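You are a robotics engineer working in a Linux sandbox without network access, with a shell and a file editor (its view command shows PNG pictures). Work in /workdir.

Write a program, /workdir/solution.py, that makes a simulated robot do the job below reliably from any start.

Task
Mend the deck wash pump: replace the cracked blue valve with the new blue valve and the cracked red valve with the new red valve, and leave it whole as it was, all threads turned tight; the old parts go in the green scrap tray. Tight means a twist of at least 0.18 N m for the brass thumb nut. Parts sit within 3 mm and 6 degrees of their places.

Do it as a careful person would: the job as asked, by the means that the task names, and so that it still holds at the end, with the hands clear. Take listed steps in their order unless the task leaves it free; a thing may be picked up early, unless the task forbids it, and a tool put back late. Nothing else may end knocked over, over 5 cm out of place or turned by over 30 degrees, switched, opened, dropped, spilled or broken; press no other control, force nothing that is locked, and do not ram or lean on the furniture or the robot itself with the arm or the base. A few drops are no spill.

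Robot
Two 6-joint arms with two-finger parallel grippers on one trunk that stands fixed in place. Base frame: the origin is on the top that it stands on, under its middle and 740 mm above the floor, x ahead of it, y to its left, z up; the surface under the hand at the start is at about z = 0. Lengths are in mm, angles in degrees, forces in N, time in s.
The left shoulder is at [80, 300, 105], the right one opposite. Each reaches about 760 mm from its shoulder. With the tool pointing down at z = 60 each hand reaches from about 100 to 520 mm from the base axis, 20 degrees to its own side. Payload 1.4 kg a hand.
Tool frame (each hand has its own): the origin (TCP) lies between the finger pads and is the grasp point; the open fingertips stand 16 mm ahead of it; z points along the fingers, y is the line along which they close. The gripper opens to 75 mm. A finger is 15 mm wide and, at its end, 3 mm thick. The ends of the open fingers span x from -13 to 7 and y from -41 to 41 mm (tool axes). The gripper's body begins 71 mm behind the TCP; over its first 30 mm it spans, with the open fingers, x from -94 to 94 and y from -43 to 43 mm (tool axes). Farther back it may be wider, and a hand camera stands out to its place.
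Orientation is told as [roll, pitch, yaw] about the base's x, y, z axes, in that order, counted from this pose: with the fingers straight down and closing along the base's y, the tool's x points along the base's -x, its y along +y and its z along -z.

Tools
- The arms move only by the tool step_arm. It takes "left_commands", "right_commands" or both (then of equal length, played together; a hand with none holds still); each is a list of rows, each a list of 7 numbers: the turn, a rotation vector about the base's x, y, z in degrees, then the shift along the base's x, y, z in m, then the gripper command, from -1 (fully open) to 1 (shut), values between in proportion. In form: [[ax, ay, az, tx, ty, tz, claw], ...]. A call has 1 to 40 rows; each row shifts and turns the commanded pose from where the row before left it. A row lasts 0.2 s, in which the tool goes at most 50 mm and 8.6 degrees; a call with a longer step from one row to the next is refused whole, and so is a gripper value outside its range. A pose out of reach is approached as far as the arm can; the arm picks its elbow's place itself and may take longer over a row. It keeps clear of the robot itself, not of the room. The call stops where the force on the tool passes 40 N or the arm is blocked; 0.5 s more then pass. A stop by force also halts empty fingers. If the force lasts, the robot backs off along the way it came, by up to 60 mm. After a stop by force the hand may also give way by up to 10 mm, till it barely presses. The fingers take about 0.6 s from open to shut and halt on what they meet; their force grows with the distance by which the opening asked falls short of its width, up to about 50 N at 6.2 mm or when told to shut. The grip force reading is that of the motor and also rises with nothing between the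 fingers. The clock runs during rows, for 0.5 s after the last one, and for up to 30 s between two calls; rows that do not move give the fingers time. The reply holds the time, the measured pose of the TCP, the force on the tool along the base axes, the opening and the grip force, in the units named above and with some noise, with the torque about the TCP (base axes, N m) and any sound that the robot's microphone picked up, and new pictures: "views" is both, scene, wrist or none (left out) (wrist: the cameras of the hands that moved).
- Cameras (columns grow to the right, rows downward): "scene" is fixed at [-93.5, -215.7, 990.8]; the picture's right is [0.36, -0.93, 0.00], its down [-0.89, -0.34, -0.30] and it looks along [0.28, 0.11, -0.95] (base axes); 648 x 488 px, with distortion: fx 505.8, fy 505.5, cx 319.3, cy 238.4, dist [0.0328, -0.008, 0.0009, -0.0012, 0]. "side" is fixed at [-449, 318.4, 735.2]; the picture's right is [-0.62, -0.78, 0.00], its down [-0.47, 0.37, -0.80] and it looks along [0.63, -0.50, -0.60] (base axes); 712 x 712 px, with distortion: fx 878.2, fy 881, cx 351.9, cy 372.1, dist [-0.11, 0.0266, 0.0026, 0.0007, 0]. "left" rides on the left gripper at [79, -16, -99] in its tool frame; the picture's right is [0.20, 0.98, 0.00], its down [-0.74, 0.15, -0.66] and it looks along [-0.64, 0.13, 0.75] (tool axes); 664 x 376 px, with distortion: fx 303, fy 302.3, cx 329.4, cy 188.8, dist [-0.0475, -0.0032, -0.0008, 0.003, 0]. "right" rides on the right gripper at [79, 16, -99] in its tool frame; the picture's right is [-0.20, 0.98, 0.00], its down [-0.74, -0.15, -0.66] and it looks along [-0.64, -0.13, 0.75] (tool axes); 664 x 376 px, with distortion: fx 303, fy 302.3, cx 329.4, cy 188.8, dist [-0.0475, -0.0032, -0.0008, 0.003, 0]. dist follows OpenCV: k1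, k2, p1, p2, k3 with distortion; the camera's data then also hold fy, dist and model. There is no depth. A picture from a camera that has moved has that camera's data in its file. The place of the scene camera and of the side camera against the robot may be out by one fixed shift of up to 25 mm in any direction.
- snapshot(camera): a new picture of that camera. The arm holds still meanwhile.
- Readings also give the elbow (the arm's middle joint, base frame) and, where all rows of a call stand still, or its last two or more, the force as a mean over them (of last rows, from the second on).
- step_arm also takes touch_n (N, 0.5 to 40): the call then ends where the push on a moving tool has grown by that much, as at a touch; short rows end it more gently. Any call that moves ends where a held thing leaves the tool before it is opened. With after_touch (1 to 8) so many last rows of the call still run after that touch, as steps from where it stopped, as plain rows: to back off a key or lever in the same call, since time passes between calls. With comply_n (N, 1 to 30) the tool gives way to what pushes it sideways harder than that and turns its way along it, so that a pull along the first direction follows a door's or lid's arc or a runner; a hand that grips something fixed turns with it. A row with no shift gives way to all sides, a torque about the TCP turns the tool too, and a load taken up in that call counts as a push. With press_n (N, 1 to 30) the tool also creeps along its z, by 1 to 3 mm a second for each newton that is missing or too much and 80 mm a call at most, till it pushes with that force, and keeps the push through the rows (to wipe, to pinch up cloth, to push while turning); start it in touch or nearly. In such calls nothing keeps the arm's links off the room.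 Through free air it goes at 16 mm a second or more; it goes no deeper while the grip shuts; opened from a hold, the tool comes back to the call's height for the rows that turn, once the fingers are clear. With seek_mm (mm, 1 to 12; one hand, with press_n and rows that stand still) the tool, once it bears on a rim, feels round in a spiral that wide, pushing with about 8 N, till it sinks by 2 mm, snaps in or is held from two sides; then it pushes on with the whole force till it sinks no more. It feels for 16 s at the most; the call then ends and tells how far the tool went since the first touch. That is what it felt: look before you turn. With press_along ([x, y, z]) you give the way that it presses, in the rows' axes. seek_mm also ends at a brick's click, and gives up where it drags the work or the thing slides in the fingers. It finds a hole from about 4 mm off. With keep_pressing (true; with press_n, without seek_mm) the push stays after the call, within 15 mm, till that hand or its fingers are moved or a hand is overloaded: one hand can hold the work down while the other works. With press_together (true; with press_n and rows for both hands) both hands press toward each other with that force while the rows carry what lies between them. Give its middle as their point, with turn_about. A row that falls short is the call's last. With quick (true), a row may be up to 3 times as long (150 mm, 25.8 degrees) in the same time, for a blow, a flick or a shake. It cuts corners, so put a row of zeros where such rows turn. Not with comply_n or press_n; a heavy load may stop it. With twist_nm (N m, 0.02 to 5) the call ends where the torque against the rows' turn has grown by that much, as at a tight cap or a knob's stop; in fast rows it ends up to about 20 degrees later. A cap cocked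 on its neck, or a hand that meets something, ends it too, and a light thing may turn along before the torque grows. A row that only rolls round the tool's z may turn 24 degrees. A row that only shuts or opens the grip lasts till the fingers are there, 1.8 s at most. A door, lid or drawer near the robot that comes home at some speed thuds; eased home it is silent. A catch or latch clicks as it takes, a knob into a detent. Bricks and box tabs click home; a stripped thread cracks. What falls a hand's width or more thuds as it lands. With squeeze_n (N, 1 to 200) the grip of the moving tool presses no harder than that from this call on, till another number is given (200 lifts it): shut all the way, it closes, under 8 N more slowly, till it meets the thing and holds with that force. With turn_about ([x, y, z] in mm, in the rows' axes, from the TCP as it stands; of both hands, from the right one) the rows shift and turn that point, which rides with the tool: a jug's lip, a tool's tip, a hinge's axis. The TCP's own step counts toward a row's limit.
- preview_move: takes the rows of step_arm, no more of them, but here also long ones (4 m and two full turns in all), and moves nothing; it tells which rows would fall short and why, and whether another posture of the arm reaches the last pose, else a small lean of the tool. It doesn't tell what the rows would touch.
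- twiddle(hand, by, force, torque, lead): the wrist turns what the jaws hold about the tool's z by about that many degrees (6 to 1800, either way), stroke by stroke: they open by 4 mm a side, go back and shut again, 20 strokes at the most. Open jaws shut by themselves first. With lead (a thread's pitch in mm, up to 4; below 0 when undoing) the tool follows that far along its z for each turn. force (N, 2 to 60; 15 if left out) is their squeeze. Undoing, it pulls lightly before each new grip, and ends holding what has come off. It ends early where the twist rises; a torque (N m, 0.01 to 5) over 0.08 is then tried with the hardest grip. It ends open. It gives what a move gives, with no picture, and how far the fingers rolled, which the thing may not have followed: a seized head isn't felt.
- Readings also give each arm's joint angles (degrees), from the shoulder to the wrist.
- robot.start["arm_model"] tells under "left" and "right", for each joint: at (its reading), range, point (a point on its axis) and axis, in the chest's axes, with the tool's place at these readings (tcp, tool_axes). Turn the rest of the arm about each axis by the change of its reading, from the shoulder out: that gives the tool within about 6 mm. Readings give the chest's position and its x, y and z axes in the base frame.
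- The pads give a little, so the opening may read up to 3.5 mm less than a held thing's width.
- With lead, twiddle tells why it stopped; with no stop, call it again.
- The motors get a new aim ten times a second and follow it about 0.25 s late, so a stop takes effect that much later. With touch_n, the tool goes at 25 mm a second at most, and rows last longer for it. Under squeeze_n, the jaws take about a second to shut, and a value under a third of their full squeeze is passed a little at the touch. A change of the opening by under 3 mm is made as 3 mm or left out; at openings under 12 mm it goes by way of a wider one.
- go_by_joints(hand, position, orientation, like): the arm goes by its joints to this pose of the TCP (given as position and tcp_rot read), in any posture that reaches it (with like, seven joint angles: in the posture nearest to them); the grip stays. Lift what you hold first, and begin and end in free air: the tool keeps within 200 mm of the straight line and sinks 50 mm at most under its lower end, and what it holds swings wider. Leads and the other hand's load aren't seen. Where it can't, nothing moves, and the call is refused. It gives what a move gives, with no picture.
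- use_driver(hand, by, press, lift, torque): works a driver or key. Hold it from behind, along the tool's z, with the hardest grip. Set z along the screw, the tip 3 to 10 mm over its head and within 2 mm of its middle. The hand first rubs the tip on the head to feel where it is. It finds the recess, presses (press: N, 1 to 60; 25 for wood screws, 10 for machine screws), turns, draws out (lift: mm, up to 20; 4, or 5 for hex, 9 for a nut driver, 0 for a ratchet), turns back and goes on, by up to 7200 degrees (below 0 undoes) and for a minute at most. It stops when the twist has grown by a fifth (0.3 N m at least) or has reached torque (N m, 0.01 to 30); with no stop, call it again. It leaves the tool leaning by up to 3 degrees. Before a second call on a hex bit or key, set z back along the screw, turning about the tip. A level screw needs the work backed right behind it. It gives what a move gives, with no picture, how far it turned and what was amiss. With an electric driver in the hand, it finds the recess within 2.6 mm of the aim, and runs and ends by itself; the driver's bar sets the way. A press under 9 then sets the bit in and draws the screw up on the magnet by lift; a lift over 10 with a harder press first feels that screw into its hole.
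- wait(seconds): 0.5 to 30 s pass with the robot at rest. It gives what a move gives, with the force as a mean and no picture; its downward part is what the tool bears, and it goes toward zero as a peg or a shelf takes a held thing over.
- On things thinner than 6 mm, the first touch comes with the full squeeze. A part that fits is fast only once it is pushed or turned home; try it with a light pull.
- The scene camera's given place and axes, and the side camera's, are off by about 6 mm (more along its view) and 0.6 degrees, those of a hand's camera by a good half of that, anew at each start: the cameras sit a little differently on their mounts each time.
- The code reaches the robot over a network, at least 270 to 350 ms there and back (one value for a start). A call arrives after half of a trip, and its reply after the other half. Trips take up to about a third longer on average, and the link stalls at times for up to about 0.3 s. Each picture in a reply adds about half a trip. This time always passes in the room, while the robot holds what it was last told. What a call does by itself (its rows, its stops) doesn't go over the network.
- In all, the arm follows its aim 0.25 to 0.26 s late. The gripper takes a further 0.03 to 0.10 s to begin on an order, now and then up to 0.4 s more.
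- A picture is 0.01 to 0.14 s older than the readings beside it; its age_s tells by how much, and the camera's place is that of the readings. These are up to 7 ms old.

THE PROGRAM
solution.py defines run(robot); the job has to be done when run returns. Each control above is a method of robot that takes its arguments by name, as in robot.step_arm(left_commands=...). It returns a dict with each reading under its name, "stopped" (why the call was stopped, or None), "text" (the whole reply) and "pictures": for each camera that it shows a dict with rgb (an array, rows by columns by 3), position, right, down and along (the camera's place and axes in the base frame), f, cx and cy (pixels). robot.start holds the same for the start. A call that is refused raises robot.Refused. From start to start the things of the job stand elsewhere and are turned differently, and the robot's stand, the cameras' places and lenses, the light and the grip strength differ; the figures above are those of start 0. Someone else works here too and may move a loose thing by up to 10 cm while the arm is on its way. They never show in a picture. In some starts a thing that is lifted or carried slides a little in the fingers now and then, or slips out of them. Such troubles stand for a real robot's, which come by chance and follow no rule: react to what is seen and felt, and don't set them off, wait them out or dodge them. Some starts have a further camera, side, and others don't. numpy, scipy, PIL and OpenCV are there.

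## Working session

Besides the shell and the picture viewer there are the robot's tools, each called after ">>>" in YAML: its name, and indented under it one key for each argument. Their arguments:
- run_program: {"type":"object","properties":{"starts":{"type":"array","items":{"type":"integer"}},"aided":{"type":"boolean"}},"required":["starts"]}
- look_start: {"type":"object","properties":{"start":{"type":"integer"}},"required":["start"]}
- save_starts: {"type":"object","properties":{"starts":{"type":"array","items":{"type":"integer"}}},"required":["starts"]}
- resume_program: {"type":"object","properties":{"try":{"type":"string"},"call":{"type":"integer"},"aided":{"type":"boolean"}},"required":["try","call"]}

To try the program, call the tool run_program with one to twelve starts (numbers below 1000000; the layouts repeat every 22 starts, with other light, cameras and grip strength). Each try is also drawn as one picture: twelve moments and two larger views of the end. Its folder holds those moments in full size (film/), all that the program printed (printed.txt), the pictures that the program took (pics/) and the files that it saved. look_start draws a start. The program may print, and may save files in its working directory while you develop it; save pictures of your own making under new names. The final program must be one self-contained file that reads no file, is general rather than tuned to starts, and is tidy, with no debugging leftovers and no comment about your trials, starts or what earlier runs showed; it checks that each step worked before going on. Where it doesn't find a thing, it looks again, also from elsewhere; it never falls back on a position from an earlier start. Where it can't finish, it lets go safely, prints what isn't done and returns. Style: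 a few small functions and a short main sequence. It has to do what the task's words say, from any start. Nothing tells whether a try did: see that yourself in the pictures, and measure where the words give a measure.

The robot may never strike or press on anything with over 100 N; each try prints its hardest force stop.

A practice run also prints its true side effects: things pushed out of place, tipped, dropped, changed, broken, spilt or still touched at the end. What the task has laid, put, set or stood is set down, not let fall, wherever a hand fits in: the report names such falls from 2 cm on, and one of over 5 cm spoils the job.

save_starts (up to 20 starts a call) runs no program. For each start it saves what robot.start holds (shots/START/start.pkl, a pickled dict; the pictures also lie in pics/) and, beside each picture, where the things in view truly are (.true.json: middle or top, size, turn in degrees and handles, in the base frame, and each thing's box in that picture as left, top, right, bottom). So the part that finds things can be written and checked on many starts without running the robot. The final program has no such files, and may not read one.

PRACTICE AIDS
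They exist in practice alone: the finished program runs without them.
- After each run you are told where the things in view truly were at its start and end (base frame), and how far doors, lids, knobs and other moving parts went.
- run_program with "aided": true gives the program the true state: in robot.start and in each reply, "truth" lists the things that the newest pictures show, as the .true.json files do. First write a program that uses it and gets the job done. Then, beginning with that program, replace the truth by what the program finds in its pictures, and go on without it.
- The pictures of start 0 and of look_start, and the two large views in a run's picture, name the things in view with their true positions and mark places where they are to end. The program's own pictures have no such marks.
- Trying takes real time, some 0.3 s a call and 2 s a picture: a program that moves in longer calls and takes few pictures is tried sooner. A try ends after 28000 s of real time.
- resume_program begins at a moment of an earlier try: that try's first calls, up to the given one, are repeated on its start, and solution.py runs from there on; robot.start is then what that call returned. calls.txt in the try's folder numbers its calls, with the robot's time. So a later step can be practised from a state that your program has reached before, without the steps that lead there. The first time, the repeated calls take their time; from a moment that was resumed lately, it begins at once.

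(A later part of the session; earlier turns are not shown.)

View /workdir/runs/018_start1/film.png

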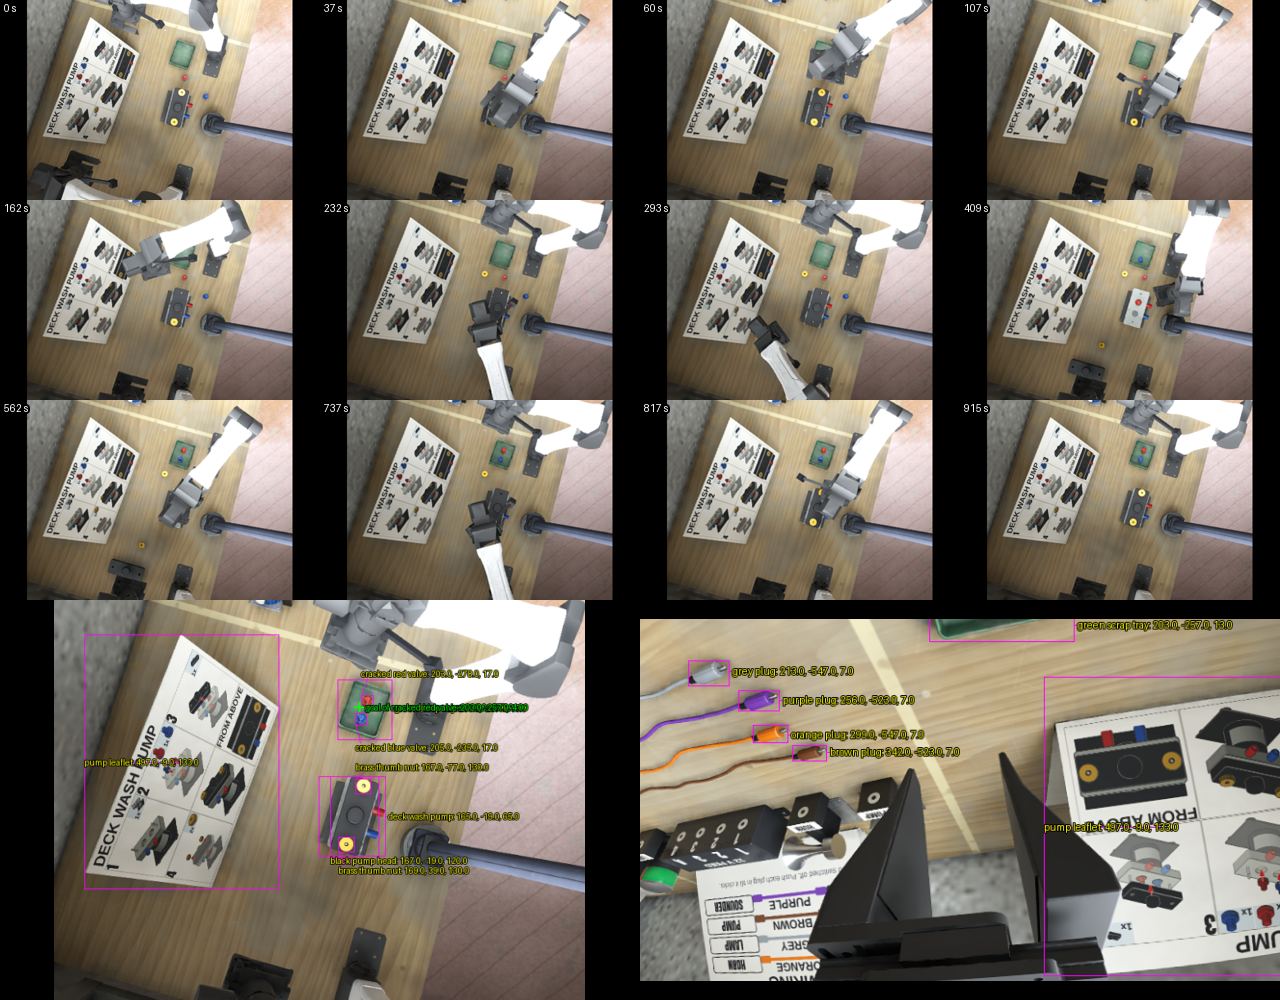

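```bash
cd /workdir; awk '/KEEP 5/,/KEEP 7/' runs/018_start3/out.txt | grep -v "bare" | cut -c1-230 | head -120
```

```text
KEEP 5 at call 151 t 347.5 real 495 cpu 27
STEP 5 scrap cracked blue valve
  #153 step l 4  t349.5 p[229.8, 299.7, 195.9] F[-0.8, -0.4, 0.0] Mz -0.02 w51.4 
  #155 step r 14  t355.0 p[142.8, 4.1, 200.9] F[-0.6, -0.6, -1.7] Mz -0.02 w30.1 
  #156 step r 2  t356.2 p[142.3, 6.9, 201.0] F[0.0, -2.0, -1.1] Mz 0.04 w30.1 
[d042 #157] pump right 0.63 97 [ 0.17 -0.28 -0.26  0.02 -1.55 -1.94]
[d043 #157] cracked blue valve 0.46 14 col 0.72 t0 d [-0.16 -0.53  0.  ] true [153.0, -2.0, 103.0] y-103 t0 err [-0.2 -2.6 -0.5]
  #158 step r 6  t359.1 p[140.0, 7.0, 143.9] F[0.5, 1.7, 0.1] Mz 0.02 w30.1 
[d044 #159] pump right 0.48 126 [ 0.27  0.    0.19 -0.56 -1.1   0.02]
[d045 #159] cracked blue valve 0.54 20 col 0.69 t0 d [-0.3  -0.15  0.  ] true [153.0, -2.0, 103.0] y-103 t0 err [-0.5 -2.9 -0.5]
  #160 step r 10 {'touch_n': 6} t362.7 p[139.6, 6.4, 125.4] F[-0.1, 1.1, 0.3] Mz -0.01 w30.1 
[d046 #161] pump right 0.50 145 [ 0.13  0.23 -0.3  -0.72  0.5   0.05]
[d047 #161] cracked blue valve 0.39 16 col 0.64 t0 d [0.64 0.02 0.  ] true [153.0, -2.0, 103.0] y-103 t0 err [ 0.2 -3.  -0.6]
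grasp miss [-0.06  0.21 -0.05  0.03  0.74 -1.08] lean 12 lift 75 level -0.14209058573611344
  #162 step r 1 {'squeeze_n': 30} t365.4 p[139.4, 7.0, 125.6] F[1.1, 1.0, 2.5] Mz 0.0 w12.9 
  #163 step r 9  t368.0 p[139.1, 6.9, 200.2] F[-0.8, -2.0, -1.6] Mz 0.01 w12.9 
[d048 #164] cracked blue valve 0.40 26 col 0.75 t0 d [ 0.11 -0.03  0.62] true [151.0, -2.0, 178.0] y-103 t1 err [ 1.1 -1.8 -0.5]
  #166 step r 21  t373.7 p[247.3, -255.3, 156.1] F[0.6, 0.5, -0.1] Mz -0.01 w0.0 heard: thud | stopped in row 18 (right hand): the held thing left the tool; the commanded pose is now the measured one
  #167 wait r 0 {'seconds': 1} t375.5 p[247.0, -255.8, 155.6] F[-1.0, 0.0, -0.1] Mz 0.0 w0.0 
TROUBLE the cracked blue valve has left the fingers
  #168 step r 1  t376.8 p[247.4, -255.3, 156.0] F[-0.9, -0.5, -0.8] Mz 0.0 w42.3 
  #169 step r 5  t378.6 p[246.2, -255.5, 181.4] F[-0.2, 0.5, 1.6] Mz 0.03 w42.3 
  #170 step r 1  t379.9 p[246.2, -255.5, 181.3] F[0.2, -0.1, 0.4] Mz 0.0 w74.9 
  #173 step r 23  t386.7 p[223.1, -154.4, 205.8] F[-0.1, 0.4, -0.7] Mz 0.03 w74.9 
[d050 #174] cracked blue valve 0.00 0 col 0.00 t0 d [0. 0. 0.] true [247.0, -235.0, 17.0] y-58 t0 err [-94.1 230.4  85.5]
[d051 #174] cracked blue valve 0.27 7 col 0.43 t110 d [15.78 -5.08 15.  ] true [247.0, -235.0, 17.0] y-58 t0 err [168.3 -70.2  -6.3]
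[d052 #174] cracked blue valve 0.45 20 col 0.79 t0 d [ 1.44 -2.99 -0.  ] true [247.0, -235.0, 17.0] y-58 t0 err [-4.8 -9.5 -0.5]
KEEP 6 at call 174 t 386.7 real 543 cpu 33
STEP 6 mount new blue valve
  #175 preview 17 short: row 15, 16, 17 (row 15: the arm would meet the robot's body; short by 8.0 mm and 0.0 degrees; no clear posture reaches th
  #176 preview 18 short: row 16, 17, 18 (row 16: the arm would meet the robot's body; short by 7.0 mm and 0.0 degrees; no clear posture reaches th
  #177 preview 23 short: row 21, 22, 23 (row 21: the arm would meet the robot's body; short by 12.0 mm and 0.0 degrees; no clear posture reaches t
  #178 preview 24 short: row 22, 23, 24 (row 22: the arm would meet the robot's body; short by 13.0 mm and 0.0 degrees; no clear posture reaches t
  #179 preview 21 short: row 19, 20, 21 (row 19: the arm would meet the robot's body; short by 3.0 mm and 0.0 degrees; no clear posture reaches th
  #180 preview 22 short: row 20, 21, 22 (row 20: the arm would meet the robot's body; short by 3.0 mm and 0.0 degrees; no clear posture reaches th
  #181 preview 21 short: row 19, 20, 21 (row 19: the arm would meet the robot's body; short by 10.0 mm and 0.0 degrees; no clear posture reaches t
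  #182 preview 22 short: row 20, 21, 22 (row 20: the arm would meet the robot's body; short by 10.0 mm and 0.0 degrees; no clear posture reaches t
  #183 preview 26 short: row 24, 25, 26 (row 24: the arm would meet the robot's body; short by 18.0 mm and 0.0 degrees; no clear posture reaches t
  #184 preview 27 short: row 25, 26, 27 (row 25: the arm would meet the robot's body; short by 18.0 mm and 0.0 degrees; no clear posture reaches t
  #186 step r 31  t401.1 p[15.8, -165.9, 166.8] F[0.3, -0.3, 0.9] Mz -0.03 w31.1 
  #187 step r 7  t403.3 p[14.3, -167.9, 106.3] F[-0.6, 0.3, 1.0] Mz 0.03 w31.1 
  #188 step r 2  t404.5 p[14.2, -167.4, 105.8] F[-0.1, 0.6, -0.2] Mz 0.01 w31.1 
[d053 #189] new blue valve 0.60 46 col 0.83 t0 d [-2.51  3.8  -0.  ] true [30.0, -169.0, 13.0] y-84 t0 err [-8.3  4.  -0.5]
  #190 step r 6  t407.3 p[11.0, -163.2, 51.0] F[0.0, -0.7, 0.4] Mz 0.01 w31.1 
[d054 #191] new blue valve 0.54 50 col 0.83 t0 d [-1.5  -0.67  0.  ] true [30.0, -169.0, 13.0] y-84 t0 err [-9.8  3.3 -0.5]
  #192 step r 10 {'touch_n': 6} t410.9 p[9.7, -163.4, 32.5] F[0.3, -0.3, 0.8] Mz -0.02 w31.1 
[d055 #193] new blue valve 0.48 47 col 0.81 t0 d [-1.01 -0.39  0.  ] true [30.0, -169.0, 13.0] y-84 t0 err [-10.2   3.   -0.2]
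grasp miss [-0.01 -0.19 -0.34 -0.58  0.15 -0.58] lean 12 lift 135 level 0.6473257404880304
  #194 step r 1 {'squeeze_n': 30} t413.4 p[10.6, -163.0, 32.1] F[-0.8, -1.6, 6.8] Mz -0.03 w12.6 
  #195 step r 19  t418.0 p[9.8, -164.4, 166.2] F[-0.2, -0.3, -0.6] Mz 0.02 w12.6 
[d056 #196] new blue valve 0.27 17 col 0.84 t0 d [ 0.06  0.1  -0.05] true [28.0, -169.0, 146.0] y-85 t1 err [-8.5  3.4  1.2]
  #198 step r 23  t424.6 p[141.0, 4.4, 199.7] F[-0.6, -1.6, -2.0] Mz -0.04 w12.6 
  #199 step r 6  t426.6 p[140.2, 6.2, 146.5] F[0.6, 1.4, 0.4] Mz 0.02 w12.6 
[d057 #200] pump right 0.50 117 [ 0.19  0.11  0.06 -0.03 -0.5  -0.35]
[d058 #200] new blue valve 0.29 18 col 0.80 t0 d [ 0.12 -0.05  2.47] true [153.0, -5.0, 127.0] y-166 t0 err [ 0.4 -0.1 -0.2]
line up new blue valve [-0.28 -0.56 -0.09  1.09  0.08 10.5 ]
  #201 step r 2  t428.6 p[139.1, 6.3, 136.2] F[0.3, 1.0, 0.4] Mz -0.01 w12.6 
  #202 step r 2  t429.8 p[139.4, 6.9, 136.8] F[-0.6, -1.0, -0.9] Mz 0.0 w12.6 
  #203 step r 2  t431.0 p[139.0, 6.9, 136.8] F[-1.0, 0.7, 0.5] Mz 0.0 w12.6 
[d059 #204] pump right 0.52 133 [ 0.05  0.12 -0.14 -0.31  0.5  -0.39]
[d060 #204] new blue valve 0.31 21 col 0.84 t0 d [ 0.08 -0.04 -3.11] true [151.0, -4.0, 117.0] y-165 t1 err [ 1.1 -0.2 -3. ]
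line up new blue valve [ 0.12  0.2   0.19 -1.23 -0.23 -2.23]
  #205 step r 2  t433.0 p[139.5, 7.3, 138.1] F[-0.2, -0.6, -1.0] Mz -0.01 w12.6 
  #206 step r 2  t434.1 p[139.6, 7.4, 138.2] F[-0.8, -0.3, -0.9] Mz 0.02 w12.6 
  #207 step r 2  t435.4 p[140.3, 6.9, 139.3] F[-0.7, -1.3, -0.4] Mz -0.01 w12.6 
[d061 #208] pump right 0.54 135 [ 0.01  0.14 -0.24 -0.11  0.76  0.02]
[d062 #208] new blue valve 0.36 23 col 0.81 t0 d [-0.02  0.01  3.18] true [152.0, -4.0, 120.0] y-166 t1 err [ 1.  -0.4 -0.3]
line up new blue valve [-0.16  0.08 -0.04 -0.71  0.18  3.2 ]
  #209 step r 2  t437.3 p[140.1, 5.5, 136.2] F[0.5, 1.7, -0.4] Mz 0.03 w12.6 
  #210 step r 2  t438.5 p[140.6, 5.7, 136.1] F[-0.6, 0.9, -0.1] Mz 0.03 w12.6 
  #211 step r 2  t439.7 p[140.6, 5.7, 136.1] F[-0.7, -0.7, -0.8] Mz 0.03 w12.6 
[d063 #212] pump right 0.49 122 [ 0.03  0.01  0.02  0.02  0.69 -0.31]
[d064 #212] new blue valve 0.32 20 col 0.79 t0 d [ 0.09 -0.04 -0.29] true [152.0, -5.0, 116.0] y-166 t0 err [ 1.1 -0.8  0.4]
line up new blue valve [-0.31 -0.06 -0.32  0.39 -0.85  0.04]
  #213 step r 9 {'touch_n': 6} t443.0 p[141.3, 8.1, 123.0] F[0.0, -0.7, -0.2] Mz 0.0 w12.6 stopped in row 9 (right hand): TOUCH
fit in new blue valve [ 0.64  0.52 -0.26 -0.7   1.98  0.59]
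  #214 step r 1  t444.2 p[140.9, 8.0, 122.7] F[0.3, 0.7, 0.4] Mz 0.0 w29.7 
  #215 step r 4  t445.8 p[141.2, 7.7, 145.6] F[0.4, 0.5, -0.4] Mz 0.05 w29.7 
[d065 #216] pump right 0.51 128 [ 0.09  0.02  0.15 -0.01 -0.29  0.22]
[d066 #216] new blue valve 0.44 16 col 0.42 t0 d [0.75 2.01 0.  ] true [153.0, -2.0, 103.0] y-166 t0 err [ 0.8 -0.9 -0.5]
[d067 #216] new blue valve 0.44 16 col 0.41 t0 d [0.75 2.   0.  ] true [153.0, -2.0, 103.0] y-166 t0 err [ 0.8 -0.9 -0.5]
[d068 #216] new blue valve 0.28 28 col 0.36 t0 d [2.2  3.61 0.  ] true [153.0, -2.0, 103.0] y-166 t0 err [-3.4 -9.9  9.5]
  #217 step r 7  t449.7 p[141.4, 7.3, 197.8] F[0.1, -1.1, -0.9] Mz -0.02 w29.7 
TROUBLE the new blue valve is not where it was
  #218 step r 1  t450.9 p[141.4, 7.3, 197.9] F[-0.4, -0.2, -0.7] Mz -0.03 w41.6 
  #219 step r 1  t452.1 p[141.3, 7.3, 197.9] F[-0.4, -0.2, -0.1] Mz 0.02 w74.5 
  #222 step r 10  t456.4 p[204.4, -179.2, 198.4] F[0.7, 0.5, 1.6] Mz -0.04 w74.5 
[d070 #223] new blue valve 0.42 8 col 0.56 t0 d [ 4.87 -2.43 -0.  ] true [153.0, -2.0, 103.0] y-166 t0 err [ 4.9 -5.3 -0.5]
[d071 #223] new blue valve 0.44 21 col 0.50 t0 d [-0.08 -0.63  0.  ] true [153.0, -2.0, 103.0] y-166 t0 err [  6.7 -19.    9.5]
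[d072 #223] new blue valve 0.38 3 col 0.63 t110 d [-17.98  -8.76  15.  ] true [153.0, -2.0, 103.0] y-166 t0 err [-41.4 -25.4   7.7]
  #225 step r 10  t462.8 p[146.2, -0.9, 198.6] F[-0.2, -1.8, -1.8] Mz -0.01 w29.7 
  #226 step r 2  t464.0 p[145.7, 2.9, 199.5] F[0.0, -1.0, -1.2] Mz 0.0 w29.7 
[d073 #227] pump right 0.69 122 [-0.1  -0.04  0.27  0.7  -0.31 -0.27]
[d074 #227] new blue valve 0.35 10 col 0.47 t0 d [-4.58  4.35  0.  ] true [153.0, -2.0, 103.0] y-166 t0 err [ 0.3 -0.9 -0.5]
  #228 step r 6  t466.8 p[140.5, 8.0, 144.1] F[1.5, 1.7, 0.5] Mz 0.0 w29.7 
[d075 #229] pump right 0.57 146 [ 0.3   0.03  0.2   0.11 -1.28  0.18]
[d076 #229] new blue valve 0.52 20 col 0.59 t0 d [-1.07 -2.46  0.  ] true [153.0, -2.0, 103.0] y-166 t0 err [-0.8 -3.3 -0.5]
  #230 step r 13 {'touch_n': 6} t471.0 p[139.6, 6.3, 123.5] F[0.7, 1.4, 0.4] Mz 0.02 w29.7 
[d077 #231] pump right 0.48 134 [-0.01  0.09  0.01 -0.65  0.02  0.73]
[d078 #231] new blue valve 0.41 17 col 0.00 t0 d [ 0.48 -0.2   0.  ] true [153.0, -2.0, 103.0] y-166 t0 err [ 0.1 -2.4 -1.2]
[d079 #231] new blue valve 0.41 17 col 0.69 t0 d [-0.07 -0.38  0.  ] true [153.0, -2.0, 103.0] y-166 t0 err [-0.  -3.3 -0.5]
[d080 #231] new blue valve 0.27 30 col 0.58 t0 d [0.35 1.52 0.  ] true [153.0, -2.0, 103.0] y-166 t0 err [ -1.5 -12.2   9.5]
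grasp miss [-0.21  0.01  0.15  0.06  0.37  0.06] lean 12 lift 75 level -0.8425973825678454
  #232 step r 1 {'squeeze_n': 30} t474.6 p[139.4, 7.4, 124.6] F[0.5, 0.5, 0.6] Mz 0.03 w12.6 
  #233 step r 9  t477.2 p[139.4, 6.5, 199.1] F[0.1, -2.1, -1.7] Mz 0.04 w12.6 
[d081 #234] new blue valve 0.43 29 col 0.78 t0 d [-0.04  0.02  1.  ] true [152.0, -3.0, 177.0] y-166 t1 err [ 0.6 -1.1  0.1]
  #236 step r 3  t479.8 p[139.1, 6.8, 199.4] F[0.6, 1.1, 0.1] Mz 0.03 w12.6 
  #237 step r 6  t481.8 p[139.9, 7.1, 146.4] F[0.2, 1.9, -0.3] Mz 0.02 w12.6 
[d082 #238] pump right 0.49 118 [-0.17 -0.02 -0.21  0.02  1.47  0.03]
[d083 #238] new blue valve 0.34 22 col 0.73 t0 d [ 0.11 -0.04  1.79] true [151.0, -3.0, 124.0] y-179 t1 err [ 1.3 -2.1  2.2]
line up new blue valve [-0.11 -0.4  -0.02  0.54 -1.63  9.69]
  #239 step r 2  t483.8 p[141.5, 6.6, 136.7] F[-0.6, 1.7, 0.6] Mz 0.02 w12.6 
  #240 step r 2  t485.0 p[141.4, 7.1, 136.6] F[-0.1, 0.8, 0.2] Mz 0.02 w12.6 
[d084 #241] pump right 0.53 131 [-0.03  0.12 -0.22 -0.31  0.49 -0.28]
[d085 #241] new blue valve 0.40 28 col 0.81 t0 d [-0.07  0.03 -2.19] true [153.0, -3.0, 115.0] y-179 t0 err [ 0.5 -2.1 -0.7]
line up new blue valve [ 0.2  -0.15 -0.17 -0.05  0.19 -2.  ]
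  #242 step r 9 {'touch_n': 6} t488.4 p[141.4, 7.5, 124.5] F[-0.2, -1.3, 0.0] Mz -0.03 w12.6 stopped in row 9 (right hand): TOUCH
fit in new blue valve [ 0.11  0.27 -0.27 -0.35  0.27 -0.35]
  #243 step r 1  t489.6 p[141.3, 7.5, 124.7] F[-0.3, -0.8, 0.3] Mz 0.0 w30.4 
  #244 step r 4  t491.2 p[141.7, 7.3, 148.0] F[0.4, -0.6, -1.7] Mz 0.01 w30.4 
```

```bash
cd /workdir; cat dev/crop.py dev/mont.py; python dev/mont.py 2 0.5 runs/018_start3/dbg/d0{66,74,78,45}.jpg
```

```text
import sys,cv2,numpy as np
# crop.py cols size zoom file... : crops round the green overlay
cols,size,zoom=int(sys.argv[1]),int(sys.argv[2]),float(sys.argv[3]); out=[]
for f in sys.argv[4:]:
    im=cv2.imread(f); g=(im[...,1].astype(int)-np.maximum(im[...,0],im[...,2])>90); v,u=np.nonzero(g)
    c=(np.median(u),np.median(v)) if len(u) else (im.shape[1]/2,im.shape[0]/2)
    t=cv2.resize(cv2.getRectSubPix(im,(size,size),c),None,fx=zoom,fy=zoom,interpolation=cv2.INTER_CUBIC); cv2.putText(t,f.split('/')[1][4:]+' '+f[-8:-4],(2,12),0,.45,(0,255,255)); out.append(t)
out+=[out[0]*0]*(-len(out)%cols); cv2.imwrite('/workdir/view/m.png',np.vstack([np.hstack(out[i:i+cols]) for i in range(0,len(out),cols)]))
import sys
from PIL import Image, ImageDraw
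def mont(out,files,cols=2,scale=1.0):
    ims=[Image.open(f).convert('RGB') for f in files]
    ims=[i.resize((int(i.width*scale),int(i.height*scale)),Image.LANCZOS) for i in ims]
    w=max(i.width for i in ims);h=max(i.height for i in ims)
    W=Image.new('RGB',(w*cols,h*((len(ims)+cols-1)//cols)))
    for k,i in enumerate(ims):
        ImageDraw.Draw(i).text((3,3),files[k].split('/')[-1],fill=(0,255,0))
        W.paste(i,((k%cols)*w,(k//cols)*h))
    W.save(out)
if __name__=='__main__':
    mont('/workdir/view/m.png',sys.argv[3:],int(sys.argv[1]),float(sys.argv[2]))
```

View /workdir/view/m.png

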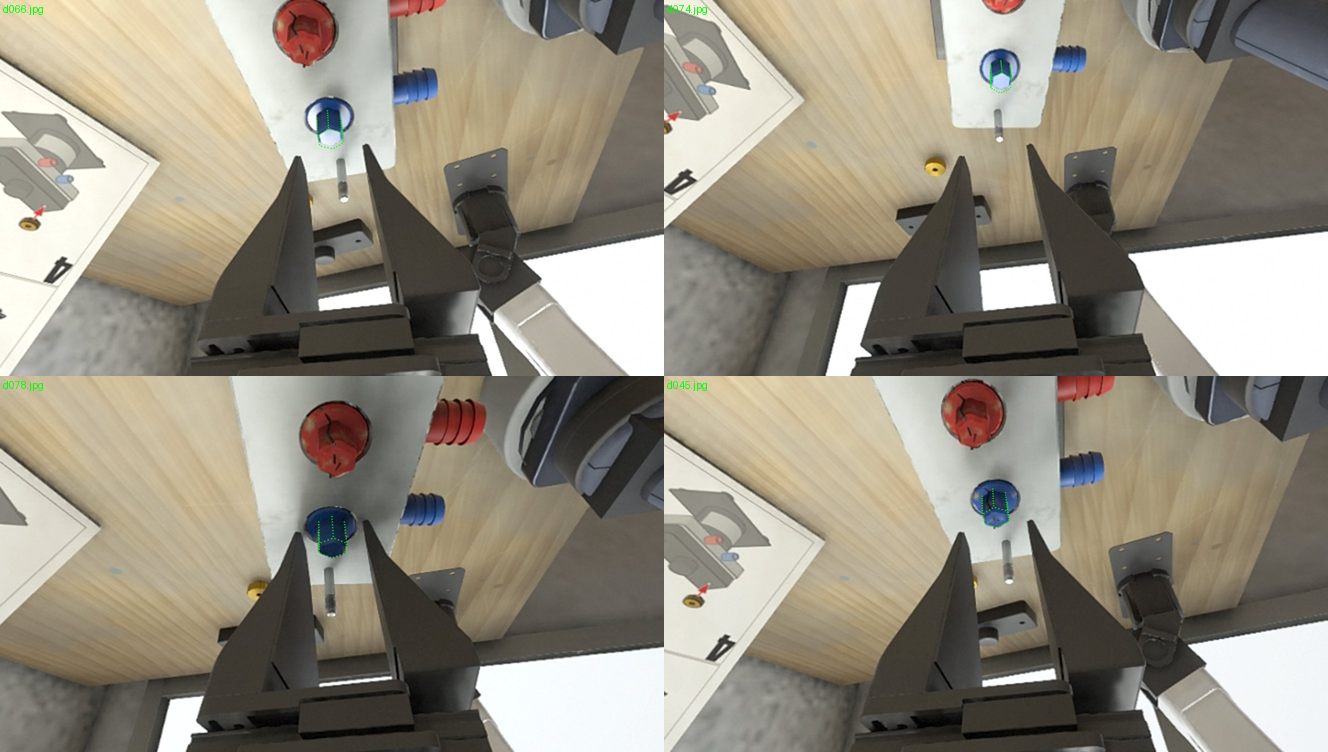

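```bash
cd /workdir; grep -B14 -A1 "fingers missed" runs/018_start1/out.txt | grep -v preview| cut -c1-200; echo; grep -B22 "fingers met" runs/018_start9/out.txt | grep -v preview | cut -c1-200 | tail -14; echo; grep -B12 "nut is not where" runs/018_start9/out.txt | cut -c1-200; echo;  awk '/KEEP 9/,/KEEP 10/' runs/018_start9/out.txt | grep -E "pump (left|right)|TROUBLE|pump head" | cut -c1-150
```

```text
KEEP 6 at call 176 t 392.2 real 550 cpu 30
STEP 6 mount new blue valve
  #178 step r 15  t397.7 p[58.5, -126.6, 165.1] F[-0.1, -1.0, -1.1] Mz 0.01 w29.8 
  #179 step r 7  t399.9 p[60.5, -122.5, 102.4] F[-0.5, -0.4, 0.3] Mz 0.0 w29.8 
  #180 step r 2  t401.1 p[60.4, -122.4, 102.9] F[0.1, -0.8, -0.6] Mz 0.01 w29.8 
[d049 #181] new blue valve 0.60 52 col 0.84 t0 d [1.62 8.27 0.  ] true [55.0, -108.0, 13.0] y-88 t0 err [10.7  6.  -0.5]
  #182 step r 6  t403.9 p[62.4, -113.4, 49.6] F[-2.3, -0.1, -0.6] Mz -0.01 w29.8 
  #183 step r 2  t405.1 p[62.0, -115.0, 48.1] F[-0.4, 0.7, -0.4] Mz -0.01 w29.8 
[d050 #184] new blue valve 0.44 43 col 0.85 t0 d [-0.89  0.22  0.  ] true [55.0, -108.0, 13.0] y-88 t0 err [ 9.8  6.2 -0.5]
  #185 step r 10 {'touch_n': 6} t408.7 p[62.1, -115.4, 28.0] F[1.0, -0.3, 0.8] Mz 0.01 w29.8 
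[d051 #186] new blue valve 0.34 34 col 0.81 t0 d [-0.07 -0.01  0.  ] true [55.0, -108.0, 13.0] y-88 t0 err [10.2  6.3 -0.8]
grasp miss [-0.25 -0.41 -0.06  0.03 -0.53  0.1 ] lean 24 lift 135 level -0.3070762897268988
  #187 step r 1 {'squeeze_n': 30} t411.6 p[61.3, -115.5, 27.1] F[0.2, 0.0, -0.2] Mz -0.03 w0.0 
  #188 step r 1  t412.8 p[61.5, -115.4, 27.1] F[-0.7, -0.6, -1.1] Mz -0.01 w30.0 
TROUBLE the fingers missed the new blue valve
  #189 step r 1  t414.0 p[61.5, -115.4, 27.1] F[0.0, 0.2, 0.9] Mz -0.02 w42.0 

  #222 step r 16  t477.7 p[212.2, -186.2, 167.8] F[-0.3, -0.7, -0.7] Mz 0.02 w29.6 
KEEP 8 at call 222 t 477.7 real 660 cpu 39
STEP 8 mount new red valve
  #224 step r 6  t481.6 p[125.2, -128.6, 162.4] F[1.2, 0.6, 0.5] Mz 0.01 w29.6 
  #225 step r 6  t483.7 p[124.5, -125.0, 102.9] F[0.9, 0.7, 0.4] Mz 0.03 w29.6 
  #226 step r 2  t484.9 p[123.0, -124.7, 103.0] F[1.2, 1.1, -0.1] Mz 0.01 w29.6 
  #227 step r 2  t486.2 p[126.5, -126.3, 103.2] F[1.0, 0.3, -0.1] Mz -0.04 w29.6 
[d074 #228] new red valve 0.52 44 col 0.71 t0 d [-1.36  1.02 -0.  ] true [118.0, -123.0, 13.0] y-70 t0 err [-2.8  4.3 -0.5]
  #229 step r 6  t489.2 p[123.2, -126.5, 51.0] F[2.3, -6.7, 11.2] Mz -0.1 w29.6 
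  #230 step r 2  t490.5 p[123.4, -126.4, 48.7] F[1.2, -7.2, 13.3] Mz -0.11 w29.6 
[d075 #231] new red valve 0.41 42 col 0.74 t0 d [-1.05 -2.55 -0.  ] true [118.0, -123.0, 13.0] y-70 t0 err [-3.9  1.7 -0.5]
  #232 step r 13 {'touch_n': 6} t492.6 p[123.5, -127.3, 49.1] F[-0.7, -4.6, 8.3] Mz -0.03 w29.6 stopped in row 2 (right hand): TOUCH
  #233 step r 5  t494.5 p[125.4, -125.7, 75.8] F[-0.1, 0.0, -0.8] Mz -0.03 w29.6 
TROUBLE the fingers met something at the new red valve

KEEP 10 at call 371 t 707.2 real 1028 cpu 74
STEP 10 fasten thumb nut
  #373 step l 9  t711.4 p[252.6, 120.4, 156.6] F[1.3, -1.4, 0.8] Mz -0.03 w43.7 
  #374 step l 7  t713.6 p[258.3, 118.3, 98.1] F[-0.5, -1.0, 0.5] Mz 0.02 w43.7 
  #375 step l 2  t715.1 p[255.2, 119.2, 94.9] F[0.8, -0.6, 1.1] Mz 0.04 w43.7 
  #376 step l 2  t716.3 p[255.2, 119.3, 95.5] F[0.9, -1.4, 0.1] Mz 0.02 w43.7 
[d128 #377] thumb nut 0.46 27 col 0.90 t0 d [5.09 1.31 0.  ] true [266.0, 131.0, 8.0] y174 t0 err [-11.5  11.8  -0.4]
  #378 step l 6  t719.2 p[259.9, 120.6, 42.6] F[-0.6, 0.4, -0.1] Mz 0.0 w43.7 
  #379 step l 2  t720.4 p[261.8, 120.9, 41.3] F[-1.1, 1.4, -0.7] Mz 0.0 w43.7 
[d129 #380] thumb nut 0.02 1 col 0.00 t0 d [  7.95 -14.62   0.  ] true [278.0, 64.0, 8.0] y158 t0 err [-15.6  64.2  -0.4]
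[d130 #380] thumb nut 0.00 0 col 0.00 t0 d [0. 0. 0.] true [278.0, 64.0, 8.0] y158 t0 err [-115.   -14.9  127.4]
[d131 #380] thumb nut 0.41 14 col 0.92 t180 d [ 7.   -1.44 15.3 ] true [278.0, 64.0, 8.0] y158 t0 err [-8.   9.4 -0.3]
TROUBLE the thumb nut is not where it was

STEP 9 mount pump head
[d090 #278] pump head 0.48 69 col 1.00 t0 d [ 0.3   1.12 -0.4 ] true [324.0, 339.0, 20.0] y13 t0 err [-22.4  12.   -2.6]
[d091 #281] pump head 0.44 81 col 1.00 t0 d [-1.42  0.47 -0.08] true [324.0, 339.0, 20.0] y13 t0 err [-24.   12.4  -2.3]
[d092 #283] pump head 0.41 80 col 1.00 t0 d [-0.82 -1.64  0.35] true [324.0, 339.0, 20.0] y13 t0 err [-24.3  10.7  -2.2]
[d093 #283] pump head 0.00 0 col 1.00 t0 d [0. 0. 0.] true [324.0, 339.0, 20.0] y13 t0 err [-165.4 -347.6  100. ]
[d094 #283] pump head 0.45 89 col 1.00 t0 d [78.36 78.08 -2.02] true [324.0, 339.0, 20.0] y13 t0 err [-25.1  10.5  -2. ]
[d095 #286] pump head 0.62 103 col 1.00 t2 d [0.08 0.49 0.11] true [320.0, 341.0, 156.0] y14 t0 err [-18.6  12.2  -3.7]
[d096 #290] pump left 0.53 45 [-0.02 -0.01  0.17  0.15  0.8  -0.06]
[d097 #290] pump head 0.70 116 col 1.00 t2 d [-0.74  0.22  0.43] true [163.0, -12.0, 161.0] y-93 t2 err [-4.9  4.7 -0.6]
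line up pump head [ 1.8   0.23 -0.06 -1.49  0.39  7.52]
[d098 #294] pump left 0.59 30 [ 0.   -0.03  0.02 -0.06 -1.39 -0.35]
[d099 #298] pump left 0.73 58 [ 0.13  0.04  0.22 -0.16 -1.95 -0.45]
[d100 #301] pump left 0.60 37 [ 0.05 -0.3  -0.34  2.05  0.33 -0.68]
TROUBLE the pump is not where it was
[d101 #302] pump head 0.64 106 col 1.00 t10 d [0.08 0.14 0.08] true [172.0, 4.0, 174.0] y-117 t10 err [-5.   4.   0.1]
[d102 #306] pump left 0.60 28 [-0.1   0.02 -0.13  0.44  0.11 -0.16]
[d103 #310] pump left 0.71 61 [ 0.07 -0.04 -0.03 -0.    0.14 -0.44]
[d104 #313] pump left 0.55 33 [ 0.39  0.22  0.08  0.36  0.71 -0.72]
TROUBLE the pump is not where it was
[d105 #314] pump head 0.63 104 col 1.00 t10 d [ 0.02 -0.25  0.11] true [172.0, 2.0, 175.0] y-117 t9 err [-5.5  4.1 -0.2]
[d106 #319] pump left 0.65 30 [-0.06 -0.01 -0.05  0.04 -0.43 -0.18]
[d107 #323] pump left 0.73 69 [ 0.05 -0.03 -0.03  0.23  0.27 -0.4 ]
[d108 #326] pump left 0.55 34 [ 0.27  0.11 -0.14  0.58  0.72 -0.48]
TROUBLE the pump is not where it was
[d109 #327] pump head 0.64 110 col 1.00 t10 d [-0.3   0.53 -0.1 ] true [172.0, 1.0, 176.0] y-117 t9 err [-5.7  4.6 -0.3]
[d110 #331] pump left 0.62 29 [-0.02  0.02 -0.05  0.27 -0.07 -0.  ]
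[d111 #335] pump left 0.72 59 [ 0.02 -0.    0.08 -0.24 -0.33  0.01]
[d112 #338] pump left 0.55 33 [ 0.09  0.36  0.03 -0.05  0.33 -0.53]
TROUBLE the pump is not where it was
[d113 #339] pump head 0.64 105 col 1.00 t10 d [ 0.36 -0.18 -0.03] true [172.0, 1.0, 174.0] y-117 t10 err [-5.4  5.1  0.3]
[d114 #343] pump left 0.75 62 [-0.08  0.01  0.07 -0.02  0.14 -0.1 ]
[d115 #343] pump head 0.70 115 col 1.00 t0 d [0.26 0.25 0.08] true [167.0, -13.0, 161.0] y-93 t0 err [-4.8  5.3 -0.5]
line up pump head [ 0.11  0.4  -0.08 -0.46  1.78  7.62]
[d116 #346] pump left 0.65 58 [ 0.08 -0.04  0.32  0.12  1.6  -0.25]
[d117 #346] pump head 0.70 115 col 1.00 t0 d [-0.24 -0.31 -0.1 ] true [165.0, -13.0, 153.0] y-92 t0 err [-4.2  4.5 -0. ]
line up pump head [-0.12 -0.06 -0.04  0.13  1.02  0.13]
[d118 #350] pump left 0.60 30 [-0.16  0.04 -0.28  0.45  0.39 -0.17]
[d119 #354] pump left 0.71 59 [ 0.07 -0.08 -0.08  0.58 -1.03  0.08]
[d120 #357] pump left 0.53 32 [-0.02 -0.52 -0.35  1.81  0.43  0.02]
TROUBLE the pump is not where it was
[d121 #358] pump head 0.65 108 col 1.00 t10 d [-0.25 -0.1   0.2 ] true [170.0, 3.0, 172.0] y-116 t10 err [-3.8  4.3  0.7]
[d122 #362] pump left 0.65 31 [-0.05  0.03 -0.14  0.25  0.84  0.03]
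[d123 #362] pump head 0.69 113 col 1.00 t1 d [0.34 0.24 0.02] true [166.0, -12.0, 161.0] y-93 t1 err [-3.7  4.  -0.5]
line up pump head [ 0.45  0.55 -0.08 -0.89  1.13  7.41]
[d124 #366] pump left 0.51 46 [-0.04  0.02  0.12 -0.11  2.09 -0.  ]
[d125 #366] pump head 0.70 115 col 1.00 t0 d [-0.27  0.15 -0.08] true [164.0, -13.0, 152.0] y-92 t0 err [-2.7  4.2 -0.4]
line up pump head [ 0.06 -0.21 -0.06  0.2   0.62 -1.49]
fit in pump head [ 0.22 -0.35 -0.09 -0.1  -0.47 -0.21]
[d126 #370] pump left 0.50 132 [ 0.26 -0.03 -0.26  0.1   0.25 -0.3 ]
[d127 #370] pump head 0.60 109 col 1.00 t0 d [-0.04  0.27  0.08] true [164.0, -13.0, 120.0] y-93 t0 err [-2.6  4.4  0.1]
fitted pump head [-0.    0.   -0.15 -0.27 -0.04  0.08]
```

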